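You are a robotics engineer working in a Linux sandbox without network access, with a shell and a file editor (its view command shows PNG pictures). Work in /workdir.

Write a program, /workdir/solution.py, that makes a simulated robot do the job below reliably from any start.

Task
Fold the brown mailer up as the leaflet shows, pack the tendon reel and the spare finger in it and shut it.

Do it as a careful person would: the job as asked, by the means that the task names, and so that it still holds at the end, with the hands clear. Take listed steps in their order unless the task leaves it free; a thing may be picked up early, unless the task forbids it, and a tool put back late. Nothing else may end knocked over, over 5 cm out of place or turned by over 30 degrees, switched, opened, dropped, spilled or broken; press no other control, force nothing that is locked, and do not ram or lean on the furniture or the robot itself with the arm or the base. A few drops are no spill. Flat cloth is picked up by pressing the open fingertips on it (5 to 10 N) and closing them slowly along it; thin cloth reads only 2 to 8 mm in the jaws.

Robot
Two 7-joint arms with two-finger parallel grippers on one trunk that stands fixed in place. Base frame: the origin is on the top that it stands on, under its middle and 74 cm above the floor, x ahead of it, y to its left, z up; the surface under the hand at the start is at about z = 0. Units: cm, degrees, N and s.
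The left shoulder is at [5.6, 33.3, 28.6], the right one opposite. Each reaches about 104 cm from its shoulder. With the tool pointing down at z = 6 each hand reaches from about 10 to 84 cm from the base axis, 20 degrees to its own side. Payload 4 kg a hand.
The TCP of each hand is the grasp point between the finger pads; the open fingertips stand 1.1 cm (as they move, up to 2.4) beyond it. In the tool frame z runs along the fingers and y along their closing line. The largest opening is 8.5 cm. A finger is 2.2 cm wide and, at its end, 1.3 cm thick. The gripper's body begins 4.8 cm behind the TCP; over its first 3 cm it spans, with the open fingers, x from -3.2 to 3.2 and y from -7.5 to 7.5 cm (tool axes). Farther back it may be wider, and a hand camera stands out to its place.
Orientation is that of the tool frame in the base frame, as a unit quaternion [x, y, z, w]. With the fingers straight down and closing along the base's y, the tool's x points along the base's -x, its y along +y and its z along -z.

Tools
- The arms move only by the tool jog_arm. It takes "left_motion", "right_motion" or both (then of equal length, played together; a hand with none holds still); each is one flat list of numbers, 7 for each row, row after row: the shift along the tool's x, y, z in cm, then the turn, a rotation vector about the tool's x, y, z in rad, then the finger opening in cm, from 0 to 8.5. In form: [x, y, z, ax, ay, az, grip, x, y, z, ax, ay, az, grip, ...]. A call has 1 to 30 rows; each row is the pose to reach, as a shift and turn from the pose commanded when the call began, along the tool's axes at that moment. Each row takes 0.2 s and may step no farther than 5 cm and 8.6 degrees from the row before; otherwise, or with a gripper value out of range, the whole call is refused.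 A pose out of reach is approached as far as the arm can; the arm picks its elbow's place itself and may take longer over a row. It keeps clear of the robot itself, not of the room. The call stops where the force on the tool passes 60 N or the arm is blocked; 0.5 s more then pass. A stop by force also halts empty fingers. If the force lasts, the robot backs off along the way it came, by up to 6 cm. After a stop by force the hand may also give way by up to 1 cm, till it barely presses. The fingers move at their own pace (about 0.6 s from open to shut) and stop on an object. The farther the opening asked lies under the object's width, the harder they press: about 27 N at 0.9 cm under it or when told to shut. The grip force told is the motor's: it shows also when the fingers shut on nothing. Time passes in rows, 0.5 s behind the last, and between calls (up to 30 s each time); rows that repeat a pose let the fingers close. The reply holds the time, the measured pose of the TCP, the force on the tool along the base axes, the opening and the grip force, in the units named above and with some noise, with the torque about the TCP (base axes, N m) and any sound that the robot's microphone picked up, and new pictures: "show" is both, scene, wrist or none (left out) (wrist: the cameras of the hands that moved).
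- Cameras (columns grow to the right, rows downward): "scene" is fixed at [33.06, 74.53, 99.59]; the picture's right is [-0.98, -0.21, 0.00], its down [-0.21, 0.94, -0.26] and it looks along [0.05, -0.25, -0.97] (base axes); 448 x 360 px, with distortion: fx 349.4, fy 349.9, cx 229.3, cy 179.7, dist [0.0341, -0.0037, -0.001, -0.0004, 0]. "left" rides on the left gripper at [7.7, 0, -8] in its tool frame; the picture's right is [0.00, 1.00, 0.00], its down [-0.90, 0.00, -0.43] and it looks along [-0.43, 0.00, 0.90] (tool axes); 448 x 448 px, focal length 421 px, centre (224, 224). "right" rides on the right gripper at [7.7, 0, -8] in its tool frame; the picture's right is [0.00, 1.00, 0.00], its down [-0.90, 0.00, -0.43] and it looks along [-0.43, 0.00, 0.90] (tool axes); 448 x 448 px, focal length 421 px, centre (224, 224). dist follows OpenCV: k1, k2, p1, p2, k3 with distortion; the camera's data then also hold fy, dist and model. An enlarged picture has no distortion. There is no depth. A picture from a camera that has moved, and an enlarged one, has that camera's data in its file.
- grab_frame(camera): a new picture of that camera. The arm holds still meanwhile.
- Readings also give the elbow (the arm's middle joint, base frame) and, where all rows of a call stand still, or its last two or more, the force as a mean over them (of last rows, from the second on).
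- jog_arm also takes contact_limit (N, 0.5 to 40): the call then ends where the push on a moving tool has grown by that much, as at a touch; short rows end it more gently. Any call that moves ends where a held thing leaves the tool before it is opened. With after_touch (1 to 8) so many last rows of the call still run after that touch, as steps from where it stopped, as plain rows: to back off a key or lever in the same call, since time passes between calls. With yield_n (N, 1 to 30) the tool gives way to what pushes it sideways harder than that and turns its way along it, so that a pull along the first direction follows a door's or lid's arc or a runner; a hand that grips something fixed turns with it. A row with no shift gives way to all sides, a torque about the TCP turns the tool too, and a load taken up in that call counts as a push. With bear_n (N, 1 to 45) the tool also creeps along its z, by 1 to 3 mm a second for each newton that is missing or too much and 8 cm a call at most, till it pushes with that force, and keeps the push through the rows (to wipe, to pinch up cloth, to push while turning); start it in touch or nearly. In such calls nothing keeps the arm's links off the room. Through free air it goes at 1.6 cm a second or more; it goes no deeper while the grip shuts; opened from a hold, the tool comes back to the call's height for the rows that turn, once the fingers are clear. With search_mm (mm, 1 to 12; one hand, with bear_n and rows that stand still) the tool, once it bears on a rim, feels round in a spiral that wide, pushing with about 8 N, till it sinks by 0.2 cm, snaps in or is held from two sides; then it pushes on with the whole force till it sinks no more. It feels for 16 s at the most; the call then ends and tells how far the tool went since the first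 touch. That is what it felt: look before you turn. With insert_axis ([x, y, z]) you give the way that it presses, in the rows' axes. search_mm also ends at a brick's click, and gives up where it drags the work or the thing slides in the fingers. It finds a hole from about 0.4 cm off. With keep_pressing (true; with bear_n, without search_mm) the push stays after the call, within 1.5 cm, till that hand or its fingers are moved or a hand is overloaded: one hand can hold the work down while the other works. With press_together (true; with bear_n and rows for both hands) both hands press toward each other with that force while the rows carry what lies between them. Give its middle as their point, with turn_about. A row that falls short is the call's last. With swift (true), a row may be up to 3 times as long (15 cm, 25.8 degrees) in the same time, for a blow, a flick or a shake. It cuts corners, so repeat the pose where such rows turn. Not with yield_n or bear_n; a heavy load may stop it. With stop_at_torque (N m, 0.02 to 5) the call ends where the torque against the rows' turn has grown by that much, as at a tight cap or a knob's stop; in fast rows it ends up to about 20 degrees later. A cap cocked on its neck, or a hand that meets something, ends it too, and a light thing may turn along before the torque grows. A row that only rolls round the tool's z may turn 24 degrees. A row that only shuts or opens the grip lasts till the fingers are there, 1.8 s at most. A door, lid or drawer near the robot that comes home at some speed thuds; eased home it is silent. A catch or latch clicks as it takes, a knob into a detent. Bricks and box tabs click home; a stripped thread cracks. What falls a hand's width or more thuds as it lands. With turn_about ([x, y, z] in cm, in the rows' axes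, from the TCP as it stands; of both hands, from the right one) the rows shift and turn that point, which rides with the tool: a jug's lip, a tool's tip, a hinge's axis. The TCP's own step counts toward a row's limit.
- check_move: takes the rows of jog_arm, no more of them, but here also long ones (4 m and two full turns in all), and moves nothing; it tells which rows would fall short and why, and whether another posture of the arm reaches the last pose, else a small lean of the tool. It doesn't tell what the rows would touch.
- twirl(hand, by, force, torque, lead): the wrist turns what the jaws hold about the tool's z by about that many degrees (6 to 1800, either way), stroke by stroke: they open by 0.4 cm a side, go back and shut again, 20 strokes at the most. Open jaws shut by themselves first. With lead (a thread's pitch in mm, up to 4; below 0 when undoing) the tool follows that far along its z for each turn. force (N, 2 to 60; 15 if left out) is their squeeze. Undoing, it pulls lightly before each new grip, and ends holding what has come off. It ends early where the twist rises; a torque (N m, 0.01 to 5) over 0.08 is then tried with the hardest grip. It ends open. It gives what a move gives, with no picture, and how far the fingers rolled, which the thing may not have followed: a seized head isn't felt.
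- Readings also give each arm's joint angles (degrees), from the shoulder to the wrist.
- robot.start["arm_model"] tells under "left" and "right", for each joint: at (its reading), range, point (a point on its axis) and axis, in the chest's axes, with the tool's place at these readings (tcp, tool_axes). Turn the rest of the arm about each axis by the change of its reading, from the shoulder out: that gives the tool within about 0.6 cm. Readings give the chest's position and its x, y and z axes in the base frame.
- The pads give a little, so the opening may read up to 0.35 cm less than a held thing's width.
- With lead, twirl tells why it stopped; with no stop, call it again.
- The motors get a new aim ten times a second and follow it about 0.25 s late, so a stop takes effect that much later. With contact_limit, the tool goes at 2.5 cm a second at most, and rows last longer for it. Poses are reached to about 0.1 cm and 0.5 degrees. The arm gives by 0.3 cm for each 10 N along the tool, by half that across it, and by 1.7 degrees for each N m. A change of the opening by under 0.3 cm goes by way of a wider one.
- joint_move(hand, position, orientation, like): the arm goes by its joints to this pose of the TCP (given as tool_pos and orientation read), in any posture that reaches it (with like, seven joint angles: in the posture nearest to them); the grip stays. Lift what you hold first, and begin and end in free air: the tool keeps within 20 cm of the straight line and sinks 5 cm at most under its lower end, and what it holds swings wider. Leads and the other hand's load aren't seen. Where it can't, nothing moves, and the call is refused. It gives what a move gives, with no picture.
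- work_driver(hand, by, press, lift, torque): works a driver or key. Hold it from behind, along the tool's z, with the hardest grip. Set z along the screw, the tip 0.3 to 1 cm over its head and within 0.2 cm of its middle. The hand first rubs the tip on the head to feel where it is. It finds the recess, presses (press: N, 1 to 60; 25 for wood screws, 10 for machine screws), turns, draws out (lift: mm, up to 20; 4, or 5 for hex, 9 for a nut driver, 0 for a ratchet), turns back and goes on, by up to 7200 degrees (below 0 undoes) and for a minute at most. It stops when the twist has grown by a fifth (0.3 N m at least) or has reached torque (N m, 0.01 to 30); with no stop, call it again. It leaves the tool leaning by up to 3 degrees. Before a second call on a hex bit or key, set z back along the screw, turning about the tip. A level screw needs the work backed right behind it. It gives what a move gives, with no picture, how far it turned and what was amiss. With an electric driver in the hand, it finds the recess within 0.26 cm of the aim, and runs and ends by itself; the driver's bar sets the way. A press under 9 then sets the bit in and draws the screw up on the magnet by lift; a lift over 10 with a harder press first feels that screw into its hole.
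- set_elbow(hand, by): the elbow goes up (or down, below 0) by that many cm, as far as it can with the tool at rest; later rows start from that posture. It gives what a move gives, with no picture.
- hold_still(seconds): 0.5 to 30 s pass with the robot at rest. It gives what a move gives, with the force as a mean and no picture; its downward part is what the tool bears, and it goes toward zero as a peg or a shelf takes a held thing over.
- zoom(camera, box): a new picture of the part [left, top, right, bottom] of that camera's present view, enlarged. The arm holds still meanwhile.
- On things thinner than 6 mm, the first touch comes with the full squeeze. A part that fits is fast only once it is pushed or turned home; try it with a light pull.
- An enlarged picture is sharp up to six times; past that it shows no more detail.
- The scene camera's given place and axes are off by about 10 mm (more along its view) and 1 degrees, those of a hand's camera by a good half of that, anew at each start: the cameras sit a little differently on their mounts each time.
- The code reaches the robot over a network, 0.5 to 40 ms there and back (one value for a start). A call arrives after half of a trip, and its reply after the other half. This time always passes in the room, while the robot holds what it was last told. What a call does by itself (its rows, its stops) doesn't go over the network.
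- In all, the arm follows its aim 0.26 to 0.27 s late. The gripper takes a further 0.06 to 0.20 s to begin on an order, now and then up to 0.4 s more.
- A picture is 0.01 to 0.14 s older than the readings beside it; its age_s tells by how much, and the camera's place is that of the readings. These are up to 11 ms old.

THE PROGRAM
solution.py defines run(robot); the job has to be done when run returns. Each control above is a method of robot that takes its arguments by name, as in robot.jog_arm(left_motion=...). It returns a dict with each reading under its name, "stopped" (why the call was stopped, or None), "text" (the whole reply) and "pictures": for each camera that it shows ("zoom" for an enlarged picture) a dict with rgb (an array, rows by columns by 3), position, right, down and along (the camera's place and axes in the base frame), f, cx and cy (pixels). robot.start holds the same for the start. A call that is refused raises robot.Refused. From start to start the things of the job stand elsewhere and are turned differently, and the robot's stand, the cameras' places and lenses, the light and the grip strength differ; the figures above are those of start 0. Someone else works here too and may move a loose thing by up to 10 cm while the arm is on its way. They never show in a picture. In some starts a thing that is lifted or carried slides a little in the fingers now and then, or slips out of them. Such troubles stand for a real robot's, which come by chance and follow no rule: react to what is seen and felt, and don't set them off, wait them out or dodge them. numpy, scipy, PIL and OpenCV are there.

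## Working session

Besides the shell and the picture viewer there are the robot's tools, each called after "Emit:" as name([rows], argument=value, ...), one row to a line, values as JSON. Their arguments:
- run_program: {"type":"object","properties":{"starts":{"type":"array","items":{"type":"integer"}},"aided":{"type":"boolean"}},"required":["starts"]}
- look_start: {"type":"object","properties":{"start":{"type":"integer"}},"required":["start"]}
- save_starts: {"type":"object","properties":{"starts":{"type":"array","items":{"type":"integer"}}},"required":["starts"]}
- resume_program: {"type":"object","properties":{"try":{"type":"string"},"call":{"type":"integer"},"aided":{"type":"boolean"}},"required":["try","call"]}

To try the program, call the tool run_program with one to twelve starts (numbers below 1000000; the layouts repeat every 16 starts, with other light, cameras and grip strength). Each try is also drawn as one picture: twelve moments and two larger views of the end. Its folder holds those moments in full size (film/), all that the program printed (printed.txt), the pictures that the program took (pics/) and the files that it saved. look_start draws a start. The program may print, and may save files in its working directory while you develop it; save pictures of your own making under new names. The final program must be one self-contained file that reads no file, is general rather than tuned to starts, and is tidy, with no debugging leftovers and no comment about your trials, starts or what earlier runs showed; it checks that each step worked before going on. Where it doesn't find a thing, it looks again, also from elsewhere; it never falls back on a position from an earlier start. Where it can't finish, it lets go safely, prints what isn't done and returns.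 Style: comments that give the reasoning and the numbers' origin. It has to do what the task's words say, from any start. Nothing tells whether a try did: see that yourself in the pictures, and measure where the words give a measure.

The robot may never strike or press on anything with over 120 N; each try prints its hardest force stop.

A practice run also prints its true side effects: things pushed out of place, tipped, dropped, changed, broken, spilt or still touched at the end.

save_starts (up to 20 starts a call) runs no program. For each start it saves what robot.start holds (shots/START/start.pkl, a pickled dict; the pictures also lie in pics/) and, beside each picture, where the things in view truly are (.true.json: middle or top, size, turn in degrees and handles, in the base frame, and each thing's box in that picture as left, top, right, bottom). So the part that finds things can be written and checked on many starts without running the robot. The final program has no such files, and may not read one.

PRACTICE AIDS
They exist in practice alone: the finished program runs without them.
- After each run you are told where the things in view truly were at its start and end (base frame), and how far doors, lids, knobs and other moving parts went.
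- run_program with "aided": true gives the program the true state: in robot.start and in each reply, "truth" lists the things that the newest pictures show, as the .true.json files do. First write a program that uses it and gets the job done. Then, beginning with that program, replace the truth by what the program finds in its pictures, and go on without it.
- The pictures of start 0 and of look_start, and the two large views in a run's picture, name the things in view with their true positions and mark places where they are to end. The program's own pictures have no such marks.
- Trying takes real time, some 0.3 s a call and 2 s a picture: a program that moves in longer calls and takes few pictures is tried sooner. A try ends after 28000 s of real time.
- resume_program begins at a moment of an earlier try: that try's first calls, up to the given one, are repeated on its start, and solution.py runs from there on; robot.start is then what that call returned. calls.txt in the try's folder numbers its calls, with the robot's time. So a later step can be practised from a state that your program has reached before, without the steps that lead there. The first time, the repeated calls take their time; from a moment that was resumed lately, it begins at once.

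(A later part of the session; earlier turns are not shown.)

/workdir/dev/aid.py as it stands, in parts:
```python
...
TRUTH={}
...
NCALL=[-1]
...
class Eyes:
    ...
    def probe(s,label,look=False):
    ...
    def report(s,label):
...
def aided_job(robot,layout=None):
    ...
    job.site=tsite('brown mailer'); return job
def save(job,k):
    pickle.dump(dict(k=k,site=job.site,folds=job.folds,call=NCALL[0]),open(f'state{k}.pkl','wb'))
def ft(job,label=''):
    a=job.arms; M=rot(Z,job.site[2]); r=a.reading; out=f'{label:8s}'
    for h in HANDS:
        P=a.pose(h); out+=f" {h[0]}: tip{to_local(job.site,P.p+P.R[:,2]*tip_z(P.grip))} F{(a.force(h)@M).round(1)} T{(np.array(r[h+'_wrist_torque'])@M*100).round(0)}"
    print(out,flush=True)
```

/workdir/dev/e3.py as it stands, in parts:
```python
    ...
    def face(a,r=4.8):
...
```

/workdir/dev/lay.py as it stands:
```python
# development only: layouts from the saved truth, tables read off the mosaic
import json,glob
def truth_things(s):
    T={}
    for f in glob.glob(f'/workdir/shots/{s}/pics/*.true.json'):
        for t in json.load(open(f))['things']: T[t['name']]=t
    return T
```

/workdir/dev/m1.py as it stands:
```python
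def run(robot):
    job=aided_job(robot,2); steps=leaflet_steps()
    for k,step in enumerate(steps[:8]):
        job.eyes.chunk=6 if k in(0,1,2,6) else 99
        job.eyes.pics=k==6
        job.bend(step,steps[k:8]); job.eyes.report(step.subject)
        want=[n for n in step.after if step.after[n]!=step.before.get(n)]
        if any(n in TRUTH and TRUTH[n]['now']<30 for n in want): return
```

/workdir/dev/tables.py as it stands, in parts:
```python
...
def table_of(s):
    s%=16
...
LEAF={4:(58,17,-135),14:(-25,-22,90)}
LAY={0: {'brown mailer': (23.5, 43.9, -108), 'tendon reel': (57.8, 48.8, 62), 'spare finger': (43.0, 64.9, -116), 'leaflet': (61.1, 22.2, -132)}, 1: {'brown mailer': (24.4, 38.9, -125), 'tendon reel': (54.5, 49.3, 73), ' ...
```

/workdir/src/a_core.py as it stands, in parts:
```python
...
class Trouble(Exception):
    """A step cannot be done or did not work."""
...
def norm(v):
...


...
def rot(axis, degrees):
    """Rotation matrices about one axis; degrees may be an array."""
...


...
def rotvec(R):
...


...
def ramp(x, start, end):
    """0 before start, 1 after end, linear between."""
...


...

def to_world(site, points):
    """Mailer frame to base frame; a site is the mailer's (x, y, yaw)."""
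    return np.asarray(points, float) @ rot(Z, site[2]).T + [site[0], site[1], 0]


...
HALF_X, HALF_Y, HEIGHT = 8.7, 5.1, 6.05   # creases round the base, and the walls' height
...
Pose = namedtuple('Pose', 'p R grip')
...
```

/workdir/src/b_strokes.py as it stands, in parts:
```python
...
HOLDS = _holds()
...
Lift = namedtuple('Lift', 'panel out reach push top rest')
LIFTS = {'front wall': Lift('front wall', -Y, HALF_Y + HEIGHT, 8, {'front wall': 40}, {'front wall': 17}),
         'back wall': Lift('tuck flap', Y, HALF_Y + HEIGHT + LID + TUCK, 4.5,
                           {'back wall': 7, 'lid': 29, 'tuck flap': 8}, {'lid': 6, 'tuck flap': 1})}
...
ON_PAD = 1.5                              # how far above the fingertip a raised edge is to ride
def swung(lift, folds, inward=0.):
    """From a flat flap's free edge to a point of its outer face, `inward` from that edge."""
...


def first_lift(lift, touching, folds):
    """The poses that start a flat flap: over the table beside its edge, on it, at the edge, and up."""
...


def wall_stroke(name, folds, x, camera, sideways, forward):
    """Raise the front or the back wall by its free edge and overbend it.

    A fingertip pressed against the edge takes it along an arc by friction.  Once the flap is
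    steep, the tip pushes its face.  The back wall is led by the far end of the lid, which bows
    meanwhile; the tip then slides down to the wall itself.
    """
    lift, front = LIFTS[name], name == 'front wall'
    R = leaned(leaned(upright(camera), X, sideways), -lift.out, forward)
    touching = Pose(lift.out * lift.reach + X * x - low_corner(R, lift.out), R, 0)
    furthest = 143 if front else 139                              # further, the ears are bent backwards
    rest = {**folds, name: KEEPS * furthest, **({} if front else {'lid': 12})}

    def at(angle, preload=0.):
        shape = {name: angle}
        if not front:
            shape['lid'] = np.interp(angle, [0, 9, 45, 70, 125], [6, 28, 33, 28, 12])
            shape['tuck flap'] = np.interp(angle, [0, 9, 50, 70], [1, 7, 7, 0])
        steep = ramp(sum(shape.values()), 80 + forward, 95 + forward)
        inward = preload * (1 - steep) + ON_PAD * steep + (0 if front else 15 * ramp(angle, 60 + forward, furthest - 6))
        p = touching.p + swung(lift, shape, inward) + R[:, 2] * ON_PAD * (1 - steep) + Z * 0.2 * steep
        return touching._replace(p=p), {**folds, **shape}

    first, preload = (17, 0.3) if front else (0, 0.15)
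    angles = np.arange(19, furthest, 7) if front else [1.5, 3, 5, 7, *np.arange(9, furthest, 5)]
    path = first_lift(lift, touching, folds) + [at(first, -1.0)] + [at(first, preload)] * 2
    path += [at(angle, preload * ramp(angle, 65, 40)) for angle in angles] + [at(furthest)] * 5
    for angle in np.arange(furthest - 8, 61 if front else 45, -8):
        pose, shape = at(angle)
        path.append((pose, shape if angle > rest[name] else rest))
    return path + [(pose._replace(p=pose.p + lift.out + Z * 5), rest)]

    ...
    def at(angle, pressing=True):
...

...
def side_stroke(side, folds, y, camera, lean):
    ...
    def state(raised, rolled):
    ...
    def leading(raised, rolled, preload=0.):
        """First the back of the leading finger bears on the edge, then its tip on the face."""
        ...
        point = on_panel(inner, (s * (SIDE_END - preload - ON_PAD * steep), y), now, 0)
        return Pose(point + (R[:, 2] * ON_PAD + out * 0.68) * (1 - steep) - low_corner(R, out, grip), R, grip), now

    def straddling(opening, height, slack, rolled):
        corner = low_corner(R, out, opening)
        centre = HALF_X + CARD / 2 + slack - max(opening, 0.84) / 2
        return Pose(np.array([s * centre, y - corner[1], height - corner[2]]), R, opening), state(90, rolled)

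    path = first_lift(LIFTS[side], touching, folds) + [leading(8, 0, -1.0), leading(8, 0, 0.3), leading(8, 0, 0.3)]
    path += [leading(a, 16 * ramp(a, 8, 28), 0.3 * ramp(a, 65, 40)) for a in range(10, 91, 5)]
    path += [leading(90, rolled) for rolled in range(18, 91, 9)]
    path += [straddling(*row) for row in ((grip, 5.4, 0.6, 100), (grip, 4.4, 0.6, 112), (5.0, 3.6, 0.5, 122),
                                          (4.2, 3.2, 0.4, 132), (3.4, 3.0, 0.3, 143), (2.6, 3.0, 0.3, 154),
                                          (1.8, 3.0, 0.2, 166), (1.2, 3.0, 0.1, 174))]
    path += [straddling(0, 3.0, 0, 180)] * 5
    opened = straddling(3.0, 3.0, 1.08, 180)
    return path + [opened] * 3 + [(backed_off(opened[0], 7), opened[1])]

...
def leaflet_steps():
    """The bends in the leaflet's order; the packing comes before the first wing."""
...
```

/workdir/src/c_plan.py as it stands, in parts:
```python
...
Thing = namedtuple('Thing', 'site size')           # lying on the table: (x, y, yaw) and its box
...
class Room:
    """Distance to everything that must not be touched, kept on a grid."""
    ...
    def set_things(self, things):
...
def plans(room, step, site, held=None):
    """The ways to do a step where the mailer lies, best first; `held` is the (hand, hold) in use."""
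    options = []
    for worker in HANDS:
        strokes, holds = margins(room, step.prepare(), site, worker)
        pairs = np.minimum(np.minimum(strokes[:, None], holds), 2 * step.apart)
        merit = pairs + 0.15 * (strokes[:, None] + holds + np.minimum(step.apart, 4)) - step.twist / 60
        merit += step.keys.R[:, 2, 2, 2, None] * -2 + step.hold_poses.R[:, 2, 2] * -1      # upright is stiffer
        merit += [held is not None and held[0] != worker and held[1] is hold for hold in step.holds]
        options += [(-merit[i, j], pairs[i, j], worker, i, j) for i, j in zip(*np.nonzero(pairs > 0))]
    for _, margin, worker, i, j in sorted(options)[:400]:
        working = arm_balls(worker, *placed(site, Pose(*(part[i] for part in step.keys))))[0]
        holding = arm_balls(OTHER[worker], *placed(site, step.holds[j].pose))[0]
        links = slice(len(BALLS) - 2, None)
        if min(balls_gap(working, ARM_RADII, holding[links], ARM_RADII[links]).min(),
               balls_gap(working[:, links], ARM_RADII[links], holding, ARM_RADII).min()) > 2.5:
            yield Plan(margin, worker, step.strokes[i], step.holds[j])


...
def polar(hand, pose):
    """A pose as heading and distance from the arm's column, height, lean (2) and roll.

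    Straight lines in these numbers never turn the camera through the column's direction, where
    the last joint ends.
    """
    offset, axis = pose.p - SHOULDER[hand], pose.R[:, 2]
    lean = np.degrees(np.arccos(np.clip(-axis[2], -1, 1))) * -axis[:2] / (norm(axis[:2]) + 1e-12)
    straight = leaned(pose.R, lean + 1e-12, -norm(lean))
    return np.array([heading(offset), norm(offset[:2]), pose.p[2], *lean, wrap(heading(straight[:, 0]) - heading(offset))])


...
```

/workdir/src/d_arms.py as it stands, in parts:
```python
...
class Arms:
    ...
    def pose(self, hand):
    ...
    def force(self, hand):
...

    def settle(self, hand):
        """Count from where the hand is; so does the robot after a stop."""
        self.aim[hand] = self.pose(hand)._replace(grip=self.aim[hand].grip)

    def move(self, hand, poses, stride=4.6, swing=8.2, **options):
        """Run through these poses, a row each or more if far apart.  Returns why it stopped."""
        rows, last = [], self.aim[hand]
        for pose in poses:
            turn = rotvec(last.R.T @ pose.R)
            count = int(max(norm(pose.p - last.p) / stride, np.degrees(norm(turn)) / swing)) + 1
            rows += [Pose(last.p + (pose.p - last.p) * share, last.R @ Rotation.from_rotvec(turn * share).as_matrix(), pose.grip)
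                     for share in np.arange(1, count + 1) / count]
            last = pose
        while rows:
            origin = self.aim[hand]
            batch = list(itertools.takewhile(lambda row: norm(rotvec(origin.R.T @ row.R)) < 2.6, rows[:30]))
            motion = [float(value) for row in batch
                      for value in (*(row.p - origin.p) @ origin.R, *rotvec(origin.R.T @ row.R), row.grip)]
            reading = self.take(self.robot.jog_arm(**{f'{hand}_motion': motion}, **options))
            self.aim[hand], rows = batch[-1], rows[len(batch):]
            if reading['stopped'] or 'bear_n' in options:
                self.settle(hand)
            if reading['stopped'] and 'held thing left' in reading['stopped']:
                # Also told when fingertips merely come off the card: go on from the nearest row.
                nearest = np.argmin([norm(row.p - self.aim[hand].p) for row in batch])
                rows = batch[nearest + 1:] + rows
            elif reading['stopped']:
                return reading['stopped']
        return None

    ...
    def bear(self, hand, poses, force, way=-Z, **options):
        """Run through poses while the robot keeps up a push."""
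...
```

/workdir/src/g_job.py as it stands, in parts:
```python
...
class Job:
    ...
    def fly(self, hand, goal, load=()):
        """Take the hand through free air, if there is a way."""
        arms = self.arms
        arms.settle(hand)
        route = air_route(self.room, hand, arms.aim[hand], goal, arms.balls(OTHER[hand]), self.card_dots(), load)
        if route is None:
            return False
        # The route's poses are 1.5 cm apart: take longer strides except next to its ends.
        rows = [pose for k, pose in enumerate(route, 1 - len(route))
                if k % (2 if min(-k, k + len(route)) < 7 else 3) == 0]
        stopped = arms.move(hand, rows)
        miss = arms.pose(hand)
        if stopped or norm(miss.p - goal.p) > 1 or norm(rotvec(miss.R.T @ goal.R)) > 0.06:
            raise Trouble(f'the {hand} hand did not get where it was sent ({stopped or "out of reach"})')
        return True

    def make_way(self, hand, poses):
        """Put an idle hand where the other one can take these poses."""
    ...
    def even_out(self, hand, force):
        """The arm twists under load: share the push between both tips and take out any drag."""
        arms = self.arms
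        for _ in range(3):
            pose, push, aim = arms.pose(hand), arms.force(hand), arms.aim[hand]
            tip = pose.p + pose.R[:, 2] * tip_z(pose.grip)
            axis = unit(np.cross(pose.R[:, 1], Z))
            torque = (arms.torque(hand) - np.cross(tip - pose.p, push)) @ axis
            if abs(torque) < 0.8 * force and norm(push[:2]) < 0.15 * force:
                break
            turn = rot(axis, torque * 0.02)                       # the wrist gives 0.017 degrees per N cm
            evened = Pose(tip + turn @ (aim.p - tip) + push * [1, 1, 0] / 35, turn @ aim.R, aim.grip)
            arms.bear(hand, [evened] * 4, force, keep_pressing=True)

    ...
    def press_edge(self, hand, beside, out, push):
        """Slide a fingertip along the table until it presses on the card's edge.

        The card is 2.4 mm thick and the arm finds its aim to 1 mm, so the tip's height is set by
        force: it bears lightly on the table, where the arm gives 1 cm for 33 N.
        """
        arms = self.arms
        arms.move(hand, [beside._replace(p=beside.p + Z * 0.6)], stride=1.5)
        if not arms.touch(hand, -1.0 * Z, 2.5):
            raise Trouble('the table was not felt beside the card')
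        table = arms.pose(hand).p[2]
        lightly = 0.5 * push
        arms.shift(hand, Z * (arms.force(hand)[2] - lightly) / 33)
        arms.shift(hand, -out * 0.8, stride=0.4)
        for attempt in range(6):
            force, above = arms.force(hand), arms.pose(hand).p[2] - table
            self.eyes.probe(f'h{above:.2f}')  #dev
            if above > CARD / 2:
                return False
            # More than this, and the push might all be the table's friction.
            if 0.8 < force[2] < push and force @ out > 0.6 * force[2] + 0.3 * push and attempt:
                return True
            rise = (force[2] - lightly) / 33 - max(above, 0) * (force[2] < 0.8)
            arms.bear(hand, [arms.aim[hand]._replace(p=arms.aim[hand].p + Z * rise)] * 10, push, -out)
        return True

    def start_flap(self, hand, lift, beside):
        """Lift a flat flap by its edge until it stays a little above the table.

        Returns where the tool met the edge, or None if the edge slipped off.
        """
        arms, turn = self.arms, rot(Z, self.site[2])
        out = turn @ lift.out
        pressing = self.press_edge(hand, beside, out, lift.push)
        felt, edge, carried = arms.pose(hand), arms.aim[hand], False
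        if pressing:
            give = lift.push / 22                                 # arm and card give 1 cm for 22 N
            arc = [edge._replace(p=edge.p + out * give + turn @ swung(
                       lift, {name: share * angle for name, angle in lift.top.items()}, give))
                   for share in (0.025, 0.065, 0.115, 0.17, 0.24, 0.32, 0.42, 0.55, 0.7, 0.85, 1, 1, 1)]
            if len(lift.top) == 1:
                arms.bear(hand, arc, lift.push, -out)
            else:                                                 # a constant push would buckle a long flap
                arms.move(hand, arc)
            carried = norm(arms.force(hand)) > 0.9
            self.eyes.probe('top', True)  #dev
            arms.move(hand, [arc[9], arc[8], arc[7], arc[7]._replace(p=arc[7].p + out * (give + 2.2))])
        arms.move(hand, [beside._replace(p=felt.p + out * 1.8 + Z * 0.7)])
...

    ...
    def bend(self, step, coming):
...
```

Emit:
run_program(starts=[2], aided=true)

```text
start 2: the program ran to its end; ended at 47 s after 49 calls; force stops 0; side effects: none; picture: runs/032_start2/film.png
truly, at the start (base frame, cm): brown mailer middle [27.5, 43.4, 0.1], turned -108.0 degrees; tendon reel middle [49.2, 59.3, 0.9], turned 172.0 degrees; brown mailer inside top [27.9, 43.3, 0.3], turned -108.0 degrees; spare finger middle [38.3, 64.7, 1.0], turned -44.0 degrees; brown mailer back wall middle [35.3, 40.9, 0.1], turned to -0.0 degrees (shut 90.0, open 0.0); leaflet middle [57.6, 15.3, 13.3], turned -138.0 degrees; brown mailer left back ear middle [38.4, 51.0, 0.1], turned to 0.0 degrees (shut 90.0, open 0.0); brown mailer lid middle [42.9, 38.4, 0.1], turned to -0.0 degrees (shut 90.0, open 0.0); brown mailer left lid wing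 middle [46.0, 47.8, 0.1], turned to 0.0 degrees (shut 90.0, open 0.0); brown mailer left outer wall middle [31.2, 54.6, 0.1], turned to -0.0 degrees (shut 90.0, open 0.0); brown mailer left wall top middle [32.2, 57.7, 0.1], turned to -0.0 degrees (shut 90.0, open 0.0); brown mailer tuck flap middle [50.2, 36.0, 0.1], turned to -0.0 degrees (shut 90.0, open 0.0); brown mailer right back ear middle [31.8, 30.8, 0.1], turned to 0.0 degrees (shut 90.0, open 0.0); brown mailer right lid wing middle [39.8, 28.9, 0.1], turned to 0.0 degrees (shut 90.0, open 0.0); brown mailer left inner wall middle [33.2, 60.8, 0.1], turned to -0.0 degrees (shut 90.0, open 0.0); brown mailer front wall middle [19.8, 45.9, 0.1], turned to 0.0 degrees (shut 90.0, open 0.0)
truly, at the end (base frame, cm): brown mailer middle [27.6, 43.5, 0.1], turned -108.0 degrees; tendon reel middle [49.2, 59.3, 0.9], turned 172.0 degrees; brown mailer inside top [27.9, 43.4, 0.3], turned -108.0 degrees; spare finger middle [38.3, 64.7, 1.0], turned -44.0 degrees; brown mailer front wall middle [19.9, 46.1, 0.2], turned to 0.9 degrees (shut 90.0, open 0.0); brown mailer back wall middle [35.3, 41.0, 0.1], turned to 0.0 degrees (shut 90.0, open 0.0); brown mailer right back ear middle [31.8, 30.9, 0.1], turned to 0.1 degrees (shut 90.0, open 0.0); brown mailer left front ear middle [23.3, 56.2, 0.2], turned to -0.0 degrees (shut 90.0, open 0.0); brown mailer right outer wall middle [23.9, 32.4, 0.1], turned to 0.0 degrees (shut 90.0, open 0.0); brown mailer lid middle [42.9, 38.5, 0.1], turned to 0.0 degrees (shut 90.0, open 0.0); brown mailer right lid wing middle [39.8, 29.0, 0.1], turned to 0.1 degrees (shut 90.0, open 0.0); brown mailer right wall top middle [22.8, 29.2, 0.1], turned to -0.0 degrees (shut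 90.0, open 0.0); brown mailer right front ear middle [16.6, 35.9, 0.2], turned to 0.0 degrees (shut 90.0, open 0.0); brown mailer right inner wall middle [21.8, 26.2, 0.1], turned to -0.0 degrees (shut 90.0, open 0.0); brown mailer left outer wall middle [31.2, 54.7, 0.1], turned to 0.1 degrees (shut 90.0, open 0.0); brown mailer left back ear middle [38.5, 51.1, 0.1], turned to 0.0 degrees (shut 90.0, open 0.0)
truly, parts that move: brown mailer back wall turns from 90 (shut) to 0 (open) degrees: -0 at the start, -0 to 0.1 on the way, 0 at the end; brown mailer left back ear turns from 90 (shut) to 0 (open) degrees: 0 at the start, 0 to 0 on the way, 0 at the end; brown mailer lid turns from 90 (shut) to 0 (open) degrees: -0 at the start, -0 to -0 on the way, 0 at the end; brown mailer left lid wing turns from 90 (shut) to 0 (open) degrees: 0 at the start, 0 to 0 on the way, 0 at the end; brown mailer left outer wall turns from 90 (shut) to 0 (open) degrees: -0 at the start, -0 to 0.1 on the way, 0.1 at the end; brown mailer left wall top turns from 90 (shut) to 0 (open) degrees: -0 at the start, -0 to -0 on the way, -0 at the end; brown mailer tuck flap turns from 90 (shut) to 0 (open) degrees: -0 at the start, -0 to -0 on the way, -0 at the end; brown mailer right back ear turns from 90 (shut) to 0 (open) degrees: 0 at the start, 0 to 0.1 on the way, 0.1 at the end
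front wall: left margin 2.9 axis [-0.24  0.17  0.96] cam [ 0.   -0.98  0.17] tip [ -1.9  -12.2    0.36] | hold base [3.4  3.64 0.69] [0.29 0.5  0.82] | offset [0. 0. 0.] call 1
 [h-0.04 [-0.5 -1.5  2.9] ] [h-0.02 [-1.  -4.8  3.4] ]6 true 3.4 F [-1.9 -8.8 -0.2] M 4.4 C 8.8 moved [0.02 0.05 0.34] edge [0.   0.   0.36]
10 true 7.2 F [ -3.1 -10.3  -0.2] M 9.0 C 10.2 moved [0.01 0.09 0.76] edge [0.   0.03 0.76]
13 true 9.9 F [-0.8 -7.2 -0.4] M 9.9 C 7.0 moved [0.01 0.11 1.04] edge [0.   0.07 1.04]
16 true 12.7 F [ -0.8 -11.4  -1.1] M 21.7 C 10.9 moved [-0.03  0.21  1.34] edge [0.   0.12 1.33]
19 true 16.1 F [-0.6 -9.8  0.1] M 15.8 C 9.4 moved [-0.04  0.34  1.67] edge [0.   0.2  1.68]
22 true 0.8 F [0.4 0.3 0.6] M -3.7 C -0.3 moved [0.04 0.77 1.94] edge [ 0.   -0.    0.08]
26 true 0.8 F [ 1.1 -0.4  0.1] M -0.6 C 0.4 moved [0.05 0.77 2.28] edge [ 0.   -0.    0.08]
30 true 0.8 F [-0.7 -1.1 -0.2] M 1.3 C 1.1 moved [0.14 1.06 2.63] edge [ 0.   -0.    0.08]
35 true 0.8 F [0.4 0.3 0.6] M -3.7 C -0.2 moved [0.07 1.3  3.  ] edge [ 0.   -0.    0.08]
40 true 0.8 F [-0.2  0.   0.9] M -5.4 C -0.0 moved [-0.04  1.55  3.56] edge [ 0.   -0.    0.08]
   stop: stopped in row 5 (right hand): the held thing left the tool; the commanded pose is now the measured one
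```

```bash
cd /workdir && python - <<'EOF'
s=open('src/b_strokes.py').read()
s=s.replace("HALF_Y + HEIGHT, 8, {'front wall': 40}","HALF_Y + HEIGHT, 12, {'front wall': 40}")
open('src/b_strokes.py','w').write(s)
s=open('src/c_plan.py').read()
s=s.replace("merit += step.keys.R[:, 2, 2, 2, None] * -2 + step.hold_poses.R[:, 2, 2] * -1      # upright is stiffer",
"merit -= 1.8 * np.arccos(-step.keys.R[:, 2, 2, 2, None]) + 0.5 * np.arccos(-step.hold_poses.R[:, 2, 2])   # upright is surer")
s=s.replace("np.arccos(-step.keys.R[:, 2, 2, 2, None])","lean_of(step.keys.R[:, 2, None])").replace("np.arccos(-step.hold_poses.R[:, 2, 2])","lean_of(step.hold_poses.R)").replace("1.8 * lean_of","0.03 * lean_of").replace("0.5 * lean_of","0.01 * lean_of")
s=s.replace("lean = np.degrees(np.arccos(np.clip(-axis[2], -1, 1))) * -axis[:2]","lean = lean_of(pose.R) * -axis[:2]")
open('src/c_plan.py','w').write(s)
s=open('src/a_core.py').read()
s=s.replace('''def to_world(''','''def lean_of(R):
    return np.degrees(np.arccos(np.clip(-R[..., 2, 2], -1, 1)))


def to_world(''')
open('src/a_core.py','w').write(s)
s=open('src/g_job.py').read()
s=s.replace("lightly = 0.5 * push","lightly = min(0.5 * push, 4)")
s=s.replace("if 0.8 < force[2] < push and force @ out > 0.6 * force[2] + 0.3 * push and attempt:","if attempt and 0.8 < force[2] < push and force @ out > max(0.6 * force[2] + 0.3 * push, 0.7 * push):")
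s=s.replace("(0.025, 0.065, 0.115, 0.17, 0.24, 0.32, 0.42, 0.55, 0.7, 0.85, 1, 1, 1)]","np.r_[np.arange(0.04, 0.6, 0.05), 0.7, 0.85, 1, 1, 1]]")
s=s.replace("arms.move(hand, [arc[9], arc[8], arc[7], arc[7]._replace(p=arc[7].p + out * (give + 2.2))])","arms.move(hand, [*arc[-4:-8:-1], arc[-7]._replace(p=arc[-7].p + out * (give + 2.2))])")
open('src/g_job.py','w').write(s)
EOF
./build dev/m1.py
```

```text
(no output)
```

Emit:
run_program(starts=[2], aided=true)

```text
start 2: the program ran to its end; ended at 137 s after 79 calls; force stops 0; side effects: wh mailer right inner is still touched; picture: runs/033_start2/film.png
truly, at the start (base frame, cm): brown mailer middle [27.5, 43.4, 0.1], turned -108.0 degrees; tendon reel middle [49.2, 59.3, 0.9], turned 172.0 degrees; brown mailer inside top [27.9, 43.3, 0.3], turned -108.0 degrees; spare finger middle [38.3, 64.7, 1.0], turned -44.0 degrees; brown mailer back wall middle [35.3, 40.9, 0.1], turned to -0.0 degrees (shut 90.0, open 0.0); leaflet middle [57.6, 15.3, 13.3], turned -138.0 degrees; brown mailer left back ear middle [38.4, 51.0, 0.1], turned to 0.0 degrees (shut 90.0, open 0.0); brown mailer lid middle [42.9, 38.4, 0.1], turned to -0.0 degrees (shut 90.0, open 0.0); brown mailer left lid wing middle [46.0, 47.8, 0.1], turned to 0.0 degrees (shut 90.0, open 0.0); brown mailer left outer wall middle [31.2, 54.6, 0.1], turned to -0.0 degrees (shut 90.0, open 0.0); brown mailer left wall top middle [32.2, 57.7, 0.1], turned to -0.0 degrees (shut 90.0, open 0.0); brown mailer tuck flap middle [50.2, 36.0, 0.1], turned to -0.0 degrees (shut 90.0, open 0.0); brown mailer right back ear middle [31.8, 30.8, 0.1], turned to 0.0 degrees (shut 90.0, open 0.0); brown mailer right lid wing middle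 [39.8, 28.9, 0.1], turned to 0.0 degrees (shut 90.0, open 0.0); brown mailer left inner wall middle [33.2, 60.8, 0.1], turned to -0.0 degrees (shut 90.0, open 0.0); brown mailer front wall middle [19.8, 45.9, 0.1], turned to 0.0 degrees (shut 90.0, open 0.0)
truly, at the end (base frame, cm): brown mailer middle [27.5, 43.8, 0.1], turned -108.0 degrees; tendon reel middle [49.2, 59.3, 0.9], turned 172.0 degrees; brown mailer inside top [27.9, 43.7, 0.3], turned -108.0 degrees; spare finger middle [38.3, 64.7, 1.0], turned -44.0 degrees; brown mailer right inner wall middle [21.8, 26.4, 0.1], turned to 1.1 degrees (shut 90.0, open 0.0); brown mailer right wall top middle [22.8, 29.5, 0.1], turned to -0.9 degrees (shut 90.0, open 0.0); brown mailer right outer wall middle [23.8, 32.6, 0.1], turned to -0.1 degrees (shut 90.0, open 0.0); brown mailer left wall top middle [32.1, 58.1, 0.1], turned to -0.0 degrees (shut 90.0, open 0.0); brown mailer left inner wall middle [33.1, 61.2, 0.1], turned to -0.0 degrees (shut 90.0, open 0.0); brown mailer right back ear middle [31.3, 31.3, 1.8], turned to 0.1 degrees (shut 90.0, open 0.0); brown mailer right front ear middle [18.3, 35.6, 2.8], turned to -1.0 degrees (shut 90.0, open 0.0); brown mailer left outer wall middle [31.1, 55.0, 0.1], turned to 0.1 degrees (shut 90.0, open 0.0); brown mailer left lid wing middle [38.6, 50.7, 8.3], turned to -1.2 degrees (shut 90.0, open 0.0); brown mailer left back ear middle [37.9, 51.6, 1.7], turned to -1.2 degrees (shut 90.0, open 0.0); brown mailer right lid wing middle [32.4, 31.7, 8.3], turned to 0.1 degrees (shut 90.0, open 0.0); brown mailer tuck flap middle [32.9, 42.0, 15.4], turned to 0.8 degrees (shut 90.0, open 0.0)
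truly, parts that move: brown mailer back wall turns from 90 (shut) to 0 (open) degrees: -0 at the start, -0.4 to 77.9 on the way, 34.2 at the end; brown mailer left back ear turns from 90 (shut) to 0 (open) degrees: 0 at the start, -1.2 to 0.1 on the way, -1.2 at the end; brown mailer lid turns from 90 (shut) to 0 (open) degrees: -0 at the start, -0 to 139.1 on the way, 76.7 at the end; brown mailer left lid wing turns from 90 (shut) to 0 (open) degrees: 0 at the start, -1.3 to 0.1 on the way, -1.2 at the end; brown mailer left outer wall turns from 90 (shut) to 0 (open) degrees: -0 at the start, -0 to 0.1 on the way, 0.1 at the end; brown mailer left wall top turns from 90 (shut) to 0 (open) degrees: -0 at the start, -0 to -0 on the way, -0 at the end; brown mailer tuck flap turns from 90 (shut) to 0 (open) degrees: -0 at the start, -0 to 7.8 on the way, 0.8 at the end; brown mailer right back ear turns from 90 (shut) to 0 (open) degrees: 0 at the start, 0 to 0.1 on the way, 0.1 at the end
 [top [-1.1  4.   2. ] bw=9 fw=72 lfe=-1 lid=26 rfe=-1 riw=1 rwt=-1 tf=8] [rest [-0.3 -1.5  0.7] fw=72 lfe=-1 lid=6 rfe=-1 riw=1 tf=1]
back wall: left margin 1.3 axis [-0.47 -0.15  0.87] cam [0.   0.98 0.17] tip [ 4.44 27.67  0.52] | hold flap [17.63 -0.04  0.39] [0.3  0.17 0.94] | offset [-0.2  -0.16  0.02] call 62
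   6/50 z1 F [-0.   1.8  0.2] err [0.   0.08 0.01] g 0.00 bw=6 fw=72 lfe=-1 lid=18 rfe=-1 riw=1 rwt=-1 tf=2
   12/50 z1 F [ 0.9  0.9 -0.5] err [-0.08  0.04  0.22] g 0.00 bw=26 fw=72 lfe=-1 lid=35 rfe=-1 riw=1 rwt=-1 tf=6
   18/50 z1 F [ 0.5  1.1 -0.3] err [-0.09  0.24  0.18] g 0.00 bw=51 fw=72 lfe=-1 lid=39 rfe=-1 riw=1 rwt=-1 tf=5
   24/50 z1 F [0.8 0.5 0.1] err [-0.1   0.15  0.13] g 0.00 bw=78 fw=72 lfe=-1 lid=38 rfe=-1 riw=1 rwt=-1 tf=2
   30/50 z1 F [-0.1 -0.3  0.4] err [-0.03  0.08  0.22] g 0.00 bw=37 fw=72 lfe=-1 lid=121 rfe=-1 riw=1 rwt=-1 tf=2
   36/50 z1 F [ 0.8 -0.6  1.6] err [-0.05  0.01  0.14] g 0.00 bw=46 fw=70 lfe=-1 lwing=-1 lid=139 rfe=-1 riw=1 rwt=-1 tf=1
   42/50 z1 F [-0.   0.4  0.1] err [-0.3   0.05  0.36] g 0.00 bw=44 fw=70 lfe=-1 lwing=-1 lid=100 rfe=-1 riw=1 rwt=-1 tf=1
   48/50 z1 F [ 0.3 -0.   0.4] err [-0.11  0.16  0.04] g 0.00 bw=36 fw=70 lfe=-1 lwing=-1 lid=77 rfe=-1 riw=1 rwt=-1 tf=1
   50/50 z1 F [-0.7  0.4  0.9] err [-0.01  0.45  0.17] g 0.00 bw=36 fw=70 lfe=-1 lwing=-1 lid=77 rfe=-1 riw=1 rwt=-1 tf=1
== back wall t=122 call 72 z2: bw=36 fw=70 lfe=-1 lwing=-1 lid=77 rfe=-1 riw=1 rwt=-1 tf=1 | site [  27.82   44.24 -107.59] err [ 0.51 -0.17] -0.4 0
left back ear: left margin 1.6 axis [-0.59 -0.21  0.78] cam [0.57 0.58 0.58] tip [-11.92   6.91   2.55] | hold flap [17.63 -0.04  0.39] [0.3  0.17 0.94] | offset [0. 0. 0.] call 73
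   6/26 z2 F [-0.6 -0.4  0.5] err [ 0.01 -0.47 -0.04] g 0.00 bw=36 fw=70 lbe=-1 lfe=-1 lwing=-1 lid=77 rfe=-1 riw=1 rwt=-1 tf=1
   12/26 z2 F [ 0.4  0.7 -0.1] err [ 0.05 -0.39 -0.08] g 0.00 bw=36 fw=70 lbe=-1 lfe=-1 lwing=-1 lid=77 rfe=-1 riw=1 rwt=-1 tf=1
   18/26 z2 F [-0.  -0.1  0.1] err [ 0.06 -0.42 -0.07] g 0.00 bw=34 fw=70 lbe=-1 lfe=-1 lwing=-1 lid=77 rfe=-1 riw=1 rwt=-1 tf=1
   24/26 z2 F [-0.7  0.6 -0.2] err [ 0.04 -0.49  0.07] g 0.00 bw=34 fw=70 lbe=-1 lfe=-1 lwing=-1 lid=77 rfe=-1 riw=1 rwt=-1 tf=1
   26/26 z2 F [ 0.6  0.4 -0.4] err [ 0.18 -0.42  0.1 ] g 0.00 bw=34 fw=70 lbe=-1 lfe=-1 lwing=-1 lid=77 rfe=-1 riw=1 rwt=-1 tf=1
== left back ear t=137 call 79 z3: bw=34 fw=70 lbe=-1 lfe=-1 lwing=-1 lid=77 rfe=-1 riw=1 rwt=-1 tf=1 | site [  27.77   44.26 -107.43] err [ 0.52 -0.12] -0.6 0
```

```bash
cd /workdir && head -c 1800 runs/033_start2/printed.txt; python - <<'EOF'
s=open('src/b_strokes.py').read()
s=s.replace('''            shape['lid'] = np.interp(angle, [0, 9, 45, 70, 125], [6, 28, 33, 28, 12])
            shape['tuck flap'] = np.interp(angle, [0, 9, 50, 70], [1, 7, 7, 0])
''','''            shape['lid'] = np.interp(angle, [0, 9, 45, 65, 90], [6, 26, 29, 29, 20])
            shape['tuck flap'] = np.interp(angle, [0, 9, 50, 70], [1, 6, 6, 2])
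''')
s=s.replace("inward = preload * (1 - steep) + ON_PAD * steep + (0 if front else 15 * ramp(angle, 60 + forward, furthest - 6))\n        p = touching.p + swung(lift, shape, inward) +","p = touching.p + swung(lift, shape, preload * (1 - steep) + ON_PAD * steep) +")
s=s.replace("else (0, 0.15)","else (0, 0.1)")
s=s.replace('''steep, the tip pushes its face.  The back wall is led by the far end of the lid, which bows
    meanwhile; the tip then slides down to the wall itself.''','''steep, the tip pushes its face.  The back wall is led by the far end of the lid, which bows
    meanwhile.  The tip stays there: sliding towards the wall would buckle the lid's crease.''')
open('src/b_strokes.py','w').write(s)
s=open('src/d_arms.py').read()
s=s.replace('''    def settle(self, hand):
        """Count from where the hand is; so does the robot after a stop."""
        self.aim[hand] = self.pose(hand)._replace(grip=self.aim[hand].grip)
''','''    def settle(self, hand, turn=False):
        """Count from where the hand is.  After a stop the robot does so too, also for its turn."""
        pose, aim = self.pose(hand), self.aim[hand]
        self.aim[hand] = Pose(pose.p, pose.R if turn else aim.R, aim.grip)
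''')
s=s.replace('''                self.settle(hand)
            if reading['stopped'] and''','''                self.settle(hand, bool(reading['stopped']))
            if reading['stopped'] and''')
open('src/d_arms.py','w').write(s)
s=open('src/g_job.py').read()
s=s.replace('''            raise Trouble(f'the {hand} hand did not get where it was sent ({stopped or "out of reach"})')
        return True''','''            raise Trouble(f'the {hand} hand did not get where it was sent ({stopped or "out of reach"})')
        print(f'   fly {hand} miss {norm(miss.p - goal.p):.2f} {np.degrees(norm(rotvec(miss.R.T @ goal.R))):.2f}')  #dev
        arms.settle(hand)
        return True''')
open('src/g_job.py','w').write(s)
EOF
python dev/off.py 2 4 0 7
```

```text
 [h-0.01 [-0.4 -2.1  3.5] ] [h-0.02 [-1.3 -8.4  3.8] ] [h-0.02 [ -1.9 -12.2   4.2] ] [top [0.1 0.2 0.4] fw=8] [rest [ 1.1 -0.2  0.1] fw=8]
 [h-0.03 [ 0.1 -3.6  5.9] ] [h-0.02 [-1.6 -8.9  3.5] ] [top [ 0.3 -5.7  2.1] fw=44] [rest [-0.1  1.  -0.1] fw=19]
front wall: left margin 2.9 axis [-0.24  0.17  0.96] cam [ 0.   -0.98  0.17] tip [ -1.9  -12.2    0.36] | hold base [3.4  3.64 0.69] [0.29 0.5  0.82] | offset [-0.02 -0.04 -0.01] call 30
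   6/37 z0 F [ 0.7 -4.6  0.9] err [-0.09 -0.12 -0.02] g 0.00 fw=34
   12/37 z0 F [ 0.8 -2.7 -0.4] err [-0.02 -0.01  0.28] g 0.00 fw=74
   18/37 z0 F [ 1.  -3.4  0.9] err [-0.12  0.04  0.17] g 0.00 fw=114
   24/37 z0 F [ 0.5 -2.4  3.5] err [-0.12  0.09  0.21] g 0.00 fw=138 lfe=-4 rfe=-4
   30/37 z0 F [-0.1 -0.8  0.2] err [-0.13 -0.01 -0.04] g 0.00 fw=109 lfe=-1 rfe=-1
   36/37 z0 F [-0.3  0.  -0.1] err [-0.02  0.17  0.01] g 0.00 fw=72 lfe=-1 rfe=-1
   37/37 z0 F [ 0.2  0.1 -0.9] err [-0.07  0.04 -0.05] g 0.00 fw=72 lfe=-1 rfe=-1
== front wall t=64 call 38 z1: fw=72 lfe=-1 rfe=-1 | site [  27.78   43.9  -108.05] err [0.31 0.01] 0.1 0
   stop: stopped in row 5 (right hand): the held thing left the tool; the commanded pose is now the measured one
 [h0.02 [-0.1  1.1  1.6] ] [h0.01 [0.1 1.6 2.7] ] [h0.01 [0.5 3.8 1.9] ] [top [-1.1  4.   2. ] bw=9 fw=72 lfe=-1 lid=26 rfe=-1 riw=1 rwt=-1 tf=8] [rest [-0.3 -1.5  0.7] fw=72 lfe=-1 lid=6 rfe=-1 riw=1 tf=1]
back wall: left margin 1.3 axis [-0.47 -0.15  0.87] cam [0.   0.98 0.17] tip [ 4.44 27.67  0.52] | hold flap [17.63 -0.04  0.39] [0.3  0.17 0.94] | offset [-0.2  -0.16  0.02] call 62
   6/50 z1 F [-0.   1.8  0.2] err [0.   0.08 0.01] g 0.00 bw=6 fw=72 lfe=-1 lid=18 rfe=-1 riw=1 rwt=-1 tf=2
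   12/50 z1 F [ 0.9  0.9 -0.5] err [-0.08  0.04  0.22] g 0.00 bw=26 fw=72 lfe=-1 lid=35 rfe=-1 riw=1 rwt=-1 t== layout 2 [  27.5   43.4 -108. ]
 0l2.9 1l2.3 2l1.6 3l3.0
   slide 35 to [33.5 31.4 32. ]:  4l2.2 5l1.7 6r1.5 7l2.1 8r1.8 9l2.8 10l2.8 11l1.7   (33s)
== layout 4 [ 29.5  40.4 173. ]
 0l3.0
   slide 5 to [ 29.5  37.4 513. ]:  1l0.7
   slide 20 to [ 38.5  31.4 583. ]:  2l1.7 3l3.0 4r1.7 5r1.7 6l2.1 7r2.1 8l3.0 9r2.1 10l2.1 11l1.7   (51s)
== layout 0 [  23.5   43.9 -108. ]
 0l2.0 1l2.3 2l1.6 3l2.7 4r0.8
   slide 21 to [ 35.5  28.9 232. ]:  5r2.8 6l1.8 7r2.1 8l1.5 9r2.7 10r2.8 11l1.6   (33s)
== layout 7 [  27.7   42.6 -152. ]
 0l3.0
   slide 44 to [33.7 39.6 78. ]:  1l2.1 2r1.6 3r2.9 4l1.9 5l2.9
   slide 8 to [ 27.7  39.6 408. ]:  6r1.5 7l1.9 8r1.8 9l1.4 10l1.4 11l1.4   (31s)
```

```bash
cd /workdir && python - <<'EOF'
s=open('dev/aid.py').read()
a=s.index("def save(job,k):"); b=s.index("def ft(")
s=s[:a]+'''def save(job,k):
    h=job.held and (job.held[0],[i for i,x in enumerate(HOLDS) if x is job.held[1]][0])
    pickle.dump(dict(k=k,site=job.site,folds=job.folds,call=NCALL[0],held=h,anchor=job.anchor and (tuple(job.anchor[0]),job.anchor[1]),aim={h:tuple(p) for h,p in job.arms.aim.items()},truth=TRUTH,extra=getattr(job,'extra',None)),open(f'state{k}.pkl','wb'))
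def resumed(robot,layout):
    import base64
    d=pickle.loads(base64.b64decode(STATE)); TRUTH.update(d['truth']); job=Job(robot); NCALL[0]=d['call']
    job.room=Room(table_of(layout),LEAF.get(layout) or LAY[layout]['leaflet'])
    if d['k']<=8: job.room.set_things([Thing(LAY[layout][n],z) for n,z in(('tendon reel',(5,5,1.7)),('spare finger',(11.5,1.8,1.9)))])
    job.site,job.folds=d['site'],d['folds']; job.held=d['held'] and (d['held'][0],HOLDS[d['held'][1]]); job.anchor=d['anchor'] and (Pose(*d['anchor'][0]),d['anchor'][1])
    job.arms.aim={h:Pose(*p) for h,p in d['aim'].items()}; job.extra=d['extra']
    return job,d['k']
STATE=None
'''+s[b:]
open('dev/aid.py','w').write(s)
EOF
cat > rs <<'EOF'
#!/bin/sh
# ./rs runs/033_start2 k main.py : build main with the state saved before step k; prints the call to resume from
python - "$1" "$2" <<'EOP'
import sys,base64,pickle
b=open(f'{sys.argv[1]}/state{sys.argv[2]}.pkl','rb').read(); print('resume',sys.argv[1].split('/')[-1],'call',pickle.loads(b)['call'])
open('/workdir/dev/state.py','w').write(f'STATE={base64.b64encode(b)!r}\nLAYOUT={int(sys.argv[1].split("start")[1].split("_")[0])%16}\n')
EOP
shift; shift; ./build dev/state.py "$@"
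EOF
chmod +x rs
cat > dev/m1.py <<'EOF'
def run(robot):
    job,k0=resumed(robot,LAYOUT) if STATE else (aided_job(robot),0); steps=leaflet_steps()
    for k in range(k0,8):
        step=steps[k]
        job.eyes.chunk=6 if k in CHUNK else 99
        job.eyes.pics=k in PICS
        job.bend(step,steps[k:8]); job.eyes.report(step.subject); save(job,k+1)
        if step.subject in TRUTH and TRUTH[step.subject]['now']<50: return
CHUNK=(1,2,6); PICS=(6,)
EOF
./build dev/m1.py; head -5 runs/033_start2/calls.txt; wc -l runs/033_start2/calls.txt
```

```text
1 0.1 s grab_frame
2 9.5 s jog_arm
3 13.5 s jog_arm
4 14.7 s jog_arm
5 16.3 s jog_arm
79 runs/033_start2/calls.txt
```

Emit:
run_program(starts=[2], aided=true)

```text
start 2: the program ran to its end; ended at 101 s after 55 calls; force stops 0; side effects: wh mailer right inner is still touched; picture: runs/034_start2/film.png
truly, at the start (base frame, cm): brown mailer middle [27.5, 43.4, 0.1], turned -108.0 degrees; tendon reel middle [49.2, 59.3, 0.9], turned 172.0 degrees; brown mailer inside top [27.9, 43.3, 0.3], turned -108.0 degrees; spare finger middle [38.3, 64.7, 1.0], turned -44.0 degrees; brown mailer back wall middle [35.3, 40.9, 0.1], turned to -0.0 degrees (shut 90.0, open 0.0); leaflet middle [57.6, 15.3, 13.3], turned -138.0 degrees; brown mailer left back ear middle [38.4, 51.0, 0.1], turned to 0.0 degrees (shut 90.0, open 0.0); brown mailer lid middle [42.9, 38.4, 0.1], turned to -0.0 degrees (shut 90.0, open 0.0); brown mailer left lid wing middle [46.0, 47.8, 0.1], turned to 0.0 degrees (shut 90.0, open 0.0); brown mailer left outer wall middle [31.2, 54.6, 0.1], turned to -0.0 degrees (shut 90.0, open 0.0); brown mailer left wall top middle [32.2, 57.7, 0.1], turned to -0.0 degrees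 (shut 90.0, open 0.0); brown mailer tuck flap middle [50.2, 36.0, 0.1], turned to -0.0 degrees (shut 90.0, open 0.0); brown mailer right back ear middle [31.8, 30.8, 0.1], turned to 0.0 degrees (shut 90.0, open 0.0); brown mailer right lid wing middle [39.8, 28.9, 0.1], turned to 0.0 degrees (shut 90.0, open 0.0); brown mailer left inner wall middle [33.2, 60.8, 0.1], turned to -0.0 degrees (shut 90.0, open 0.0); brown mailer front wall middle [19.8, 45.9, 0.1], turned to 0.0 degrees (shut 90.0, open 0.0)
truly, at the end (base frame, cm): brown mailer middle [27.6, 43.7, 0.2], turned -108.0 degrees; tendon reel middle [49.2, 59.3, 0.9], turned 172.0 degrees; brown mailer inside top [28.0, 43.6, 0.3], turned -108.0 degrees; spare finger middle [38.3, 64.7, 1.0], turned -44.0 degrees; brown mailer right inner wall middle [21.9, 26.3, 0.1], turned to 1.0 degrees (shut 90.0, open 0.0); brown mailer right wall top middle [22.9, 29.4, 0.1], turned to -0.6 degrees (shut 90.0, open 0.0); brown mailer right outer wall middle [23.9, 32.5, 0.1], turned to -0.3 degrees (shut 90.0, open 0.0); brown mailer right front ear middle [18.4, 35.5, 2.8], turned to -1.2 degrees (shut 90.0, open 0.0); brown mailer right back ear middle [31.8, 31.1, 0.1], turned to 0.1 degrees (shut 90.0, open 0.0); brown mailer right lid wing middle [39.8, 29.1, 0.7], turned to 0.0 degrees (shut 90.0, open 0.0); brown mailer front wall middle [21.8, 45.6, 3.0], turned to 69.6 degrees (shut 90.0, open 0.0); brown mailer back wall middle [35.4, 41.1, 0.1], turned to -0.2 degrees (shut 90.0, open 0.0); brown mailer lid middle [42.9, 38.6, 0.7], turned to 7.2 degrees (shut 90.0, open 0.0); brown mailer tuck flap middle [50.1, 36.2, 1.7], turned to 1.0 degrees (shut 90.0, open 0.0); brown mailer left lid wing middle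 [46.1, 48.0, 0.7], turned to 0.0 degrees (shut 90.0, open 0.0); brown mailer left front ear middle [25.1, 55.8, 2.8], turned to -1.2 degrees (shut 90.0, open 0.0)
truly, parts that move: brown mailer back wall turns from 90 (shut) to 0 (open) degrees: -0 at the start, -0.3 to 8.2 on the way, -0.2 at the end; brown mailer left back ear turns from 90 (shut) to 0 (open) degrees: 0 at the start, 0 to 0 on the way, 0 at the end; brown mailer lid turns from 90 (shut) to 0 (open) degrees: -0 at the start, -0 to 26.5 on the way, 7.2 at the end; brown mailer left lid wing turns from 90 (shut) to 0 (open) degrees: 0 at the start, 0 to 0 on the way, 0 at the end; brown mailer left outer wall turns from 90 (shut) to 0 (open) degrees: -0 at the start, -0 to 0.1 on the way, -0 at the end; brown mailer left wall top turns from 90 (shut) to 0 (open) degrees: -0 at the start, -0 to -0 on the way, -0 at the end; brown mailer tuck flap turns from 90 (shut) to 0 (open) degrees: -0 at the start, -0 to 8 on the way, 1 at the end; brown mailer right back ear turns from 90 (shut) to 0 (open) degrees: 0 at the start, 0 to 0.1 on the way, 0.1 at the end
   fly right miss 0.07 0.21
   fly left miss 0.25 0.19
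 [h-0.01 [-0.4 -1.   2.2] ] [h-0.02 [-1.4 -9.4  7. ] ] [top [-0.1 -1.2 -0.1] fw=9] [rest [-1.1  0.2 -0.3] fw=9]
front wall: left margin 2.9 axis [-0.24  0.17  0.96] cam [ 0.   -0.98  0.17] tip [ -1.9  -12.2    0.36] | hold base [3.4  3.64 0.69] [0.29 0.5  0.82] | offset [-0.04 -0.01 -0.02] call 19
== front wall t=47 call 22 z1: fw=70 lfe=-1 rfe=-1 | site [  27.74   43.82 -107.92] err [ 0.25 -0.07] -0.1 0
   stop: stopped in row 5 (right hand): the held thing left the tool; the commanded pose is now the measured one
   fly left miss 0.21 0.25
   fly right miss 0.18 0.27
   fly left miss 0.29 0.37
 [h0.00 [0.6 1.2 2.6] ] [h0.00 [0.2 2.1 2.5] ] [h0.00 [0.3 4.4 1.6] ] [top [-0.9  4.2  2.4] bw=8 fw=70 lfe=-1 lid=26 rfe=-1 riw=1 rwt=-1 tf=8] [rest [ 0.1 -0.7 -0.7] fw=70 lfe=-1 lid=7 rfe=-1 riw=1 tf=1]
back wall: left margin 2.3 axis [-0.47 -0.15  0.87] cam [ 0.   -0.98 -0.17] tip [ 4.44 27.67  0.52] | hold flap [17.63 -0.04  0.39] [0.3  0.17 0.94] | offset [-0.08 -0.21  0.02] call 45
   6/50 z1 F [ 1.4 -0.3  0.2] err [ 0.18 -0.01  0.17] g 0.00 fw=70 lfe=-1 lid=7 rfe=-1 riw=1 tf=1
   12/50 z1 F [-1.3 -0.5  1.3] err [ 0.04 -0.05  0.12] g 0.00 fw=70 lfe=-1 lid=7 rfe=-1 riw=1 tf=1
   18/50 z1 F [-0.5  0.  -0.2] err [0.15 0.08 0.14] g 0.00 fw=70 lfe=-1 lid=7 rfe=-1 riw=1 tf=1
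   24/50 z1 F [-0.2  0.5 -0.4] err [ 0.19  0.04 -0.15] g 0.00 fw=70 lfe=-1 lid=7 rfe=-1 riw=1 tf=1
   30/50 z1 F [0.7 0.5 0. ] err [ 0.24 -0.16 -0.11] g 0.00 fw=70 lfe=-1 lid=7 rfe=-1 riw=1 tf=1
   36/50 z1 F [-0.3 -0.2 -0.4] err [ 0.31  0.09 -0.07] g 0.00 fw=70 lfe=-1 lid=7 rfe=-1 riw=1 tf=1
   42/50 z1 F [-0.6 -0.3  0.7] err [-0.02  0.05 -0.16] g 0.00 fw=70 lfe=-1 lid=7 rfe=-1 riw=1 tf=1
   48/50 z1 F [ 0.9 -0.  -0.6] err [ 0.11  0.17 -0.1 ] g 0.00 fw=70 lfe=-1 lid=7 rfe=-1 riw=1 tf=1
   50/50 z1 F [1.  0.3 0.1] err [-0.22  0.16 -0.02] g 0.00 fw=70 lfe=-1 lid=7 rfe=-1 riw=1 tf=1
== back wall t=101 call 55 z2: fw=70 lfe=-1 lid=7 rfe=-1 riw=1 tf=1 | site [  27.95   44.09 -107.96] err [ 0.48 -0.22] -0.0 0
```

```bash
cd /workdir && python - <<'EOF'
s=open('src/b_strokes.py').read()
s=s.replace('''    first, preload = (17, 0.3) if front else (0, 0.1)
    angles = np.arange(19, furthest, 7) if front else [1.5, 3, 5, 7, *np.arange(9, furthest, 5)]
    path = first_lift(lift, touching, folds) + [at(first, -1.0)] + [at(first, preload)] * 2
    path += [at(angle, preload * ramp(angle, 65, 40)) for angle in angles] + [at(furthest)] * 5
''','''    first = 17 if front else 0
    angles = np.arange(20, furthest, 7) if front else [1.5, 3, 5, 7, *np.arange(9, furthest, 5)]
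    path = first_lift(lift, touching, folds) + [at(first, -1.0), at(first)]
    path += [at(angle, 0.1 * ramp(angle, 65, 40)) for angle in angles] + [at(furthest)] * 5
''')
s=s.replace("[leading(8, 0, -1.0), leading(8, 0, 0.3), leading(8, 0, 0.3)]","[leading(8, 0, -1.0), leading(8, 0)]")
s=s.replace("leading(a, 16 * ramp(a, 8, 28), 0.3 * ramp(a, 65, 40))","leading(a, 16 * ramp(a, 8, 28), 0.1 * ramp(a, 65, 40))")
open('src/b_strokes.py','w').write(s)
s=open('src/g_job.py').read()
s=s.replace("carried = norm(arms.force(hand)) > 0.9","carried = norm(arms.force(hand)) > 2")
s=s.replace('''            for _ in range(3):
                felt = self.start_flap(hand, LIFTS[step.subject], path[1])
                if felt is not None:
                    break
            else:
                raise Trouble('the edge kept slipping off the finger')
            offset, path = felt - path[2].p, path[4:]
''','''            lift = LIFTS[step.subject]
            for _ in range(4):
                felt = self.start_flap(hand, lift, path[1])
                if felt is not None:
                    break
            else:
                raise Trouble('the edge kept slipping off the finger')
            # Take the edge anew, now well up on the finger, and go on from where it is felt.
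            out, offset = rot(Z, self.site[2]) @ lift.out, felt - path[2].p
            arms.move(hand, [path[4]._replace(p=path[4].p + offset), path[5]._replace(p=path[5].p + offset + out * 0.3)])
            arms.bear(hand, [arms.aim[hand]] * 9, 0.7 * lift.push, -out)
            self.eyes.probe('again')  #dev
            offset, path = offset + out * ((arms.aim[hand].p - path[5].p - offset) @ out), path[6:]
''')
s=s.replace("        print(f'   fly {hand} miss {norm(miss.p - goal.p):.2f} {np.degrees(norm(rotvec(miss.R.T @ goal.R))):.2f}')  #dev\n","")
open('src/g_job.py','w').write(s)
EOF
./rs runs/034_start2 1 dev/m1.py
```

```text
resume 034_start2 call 22
```

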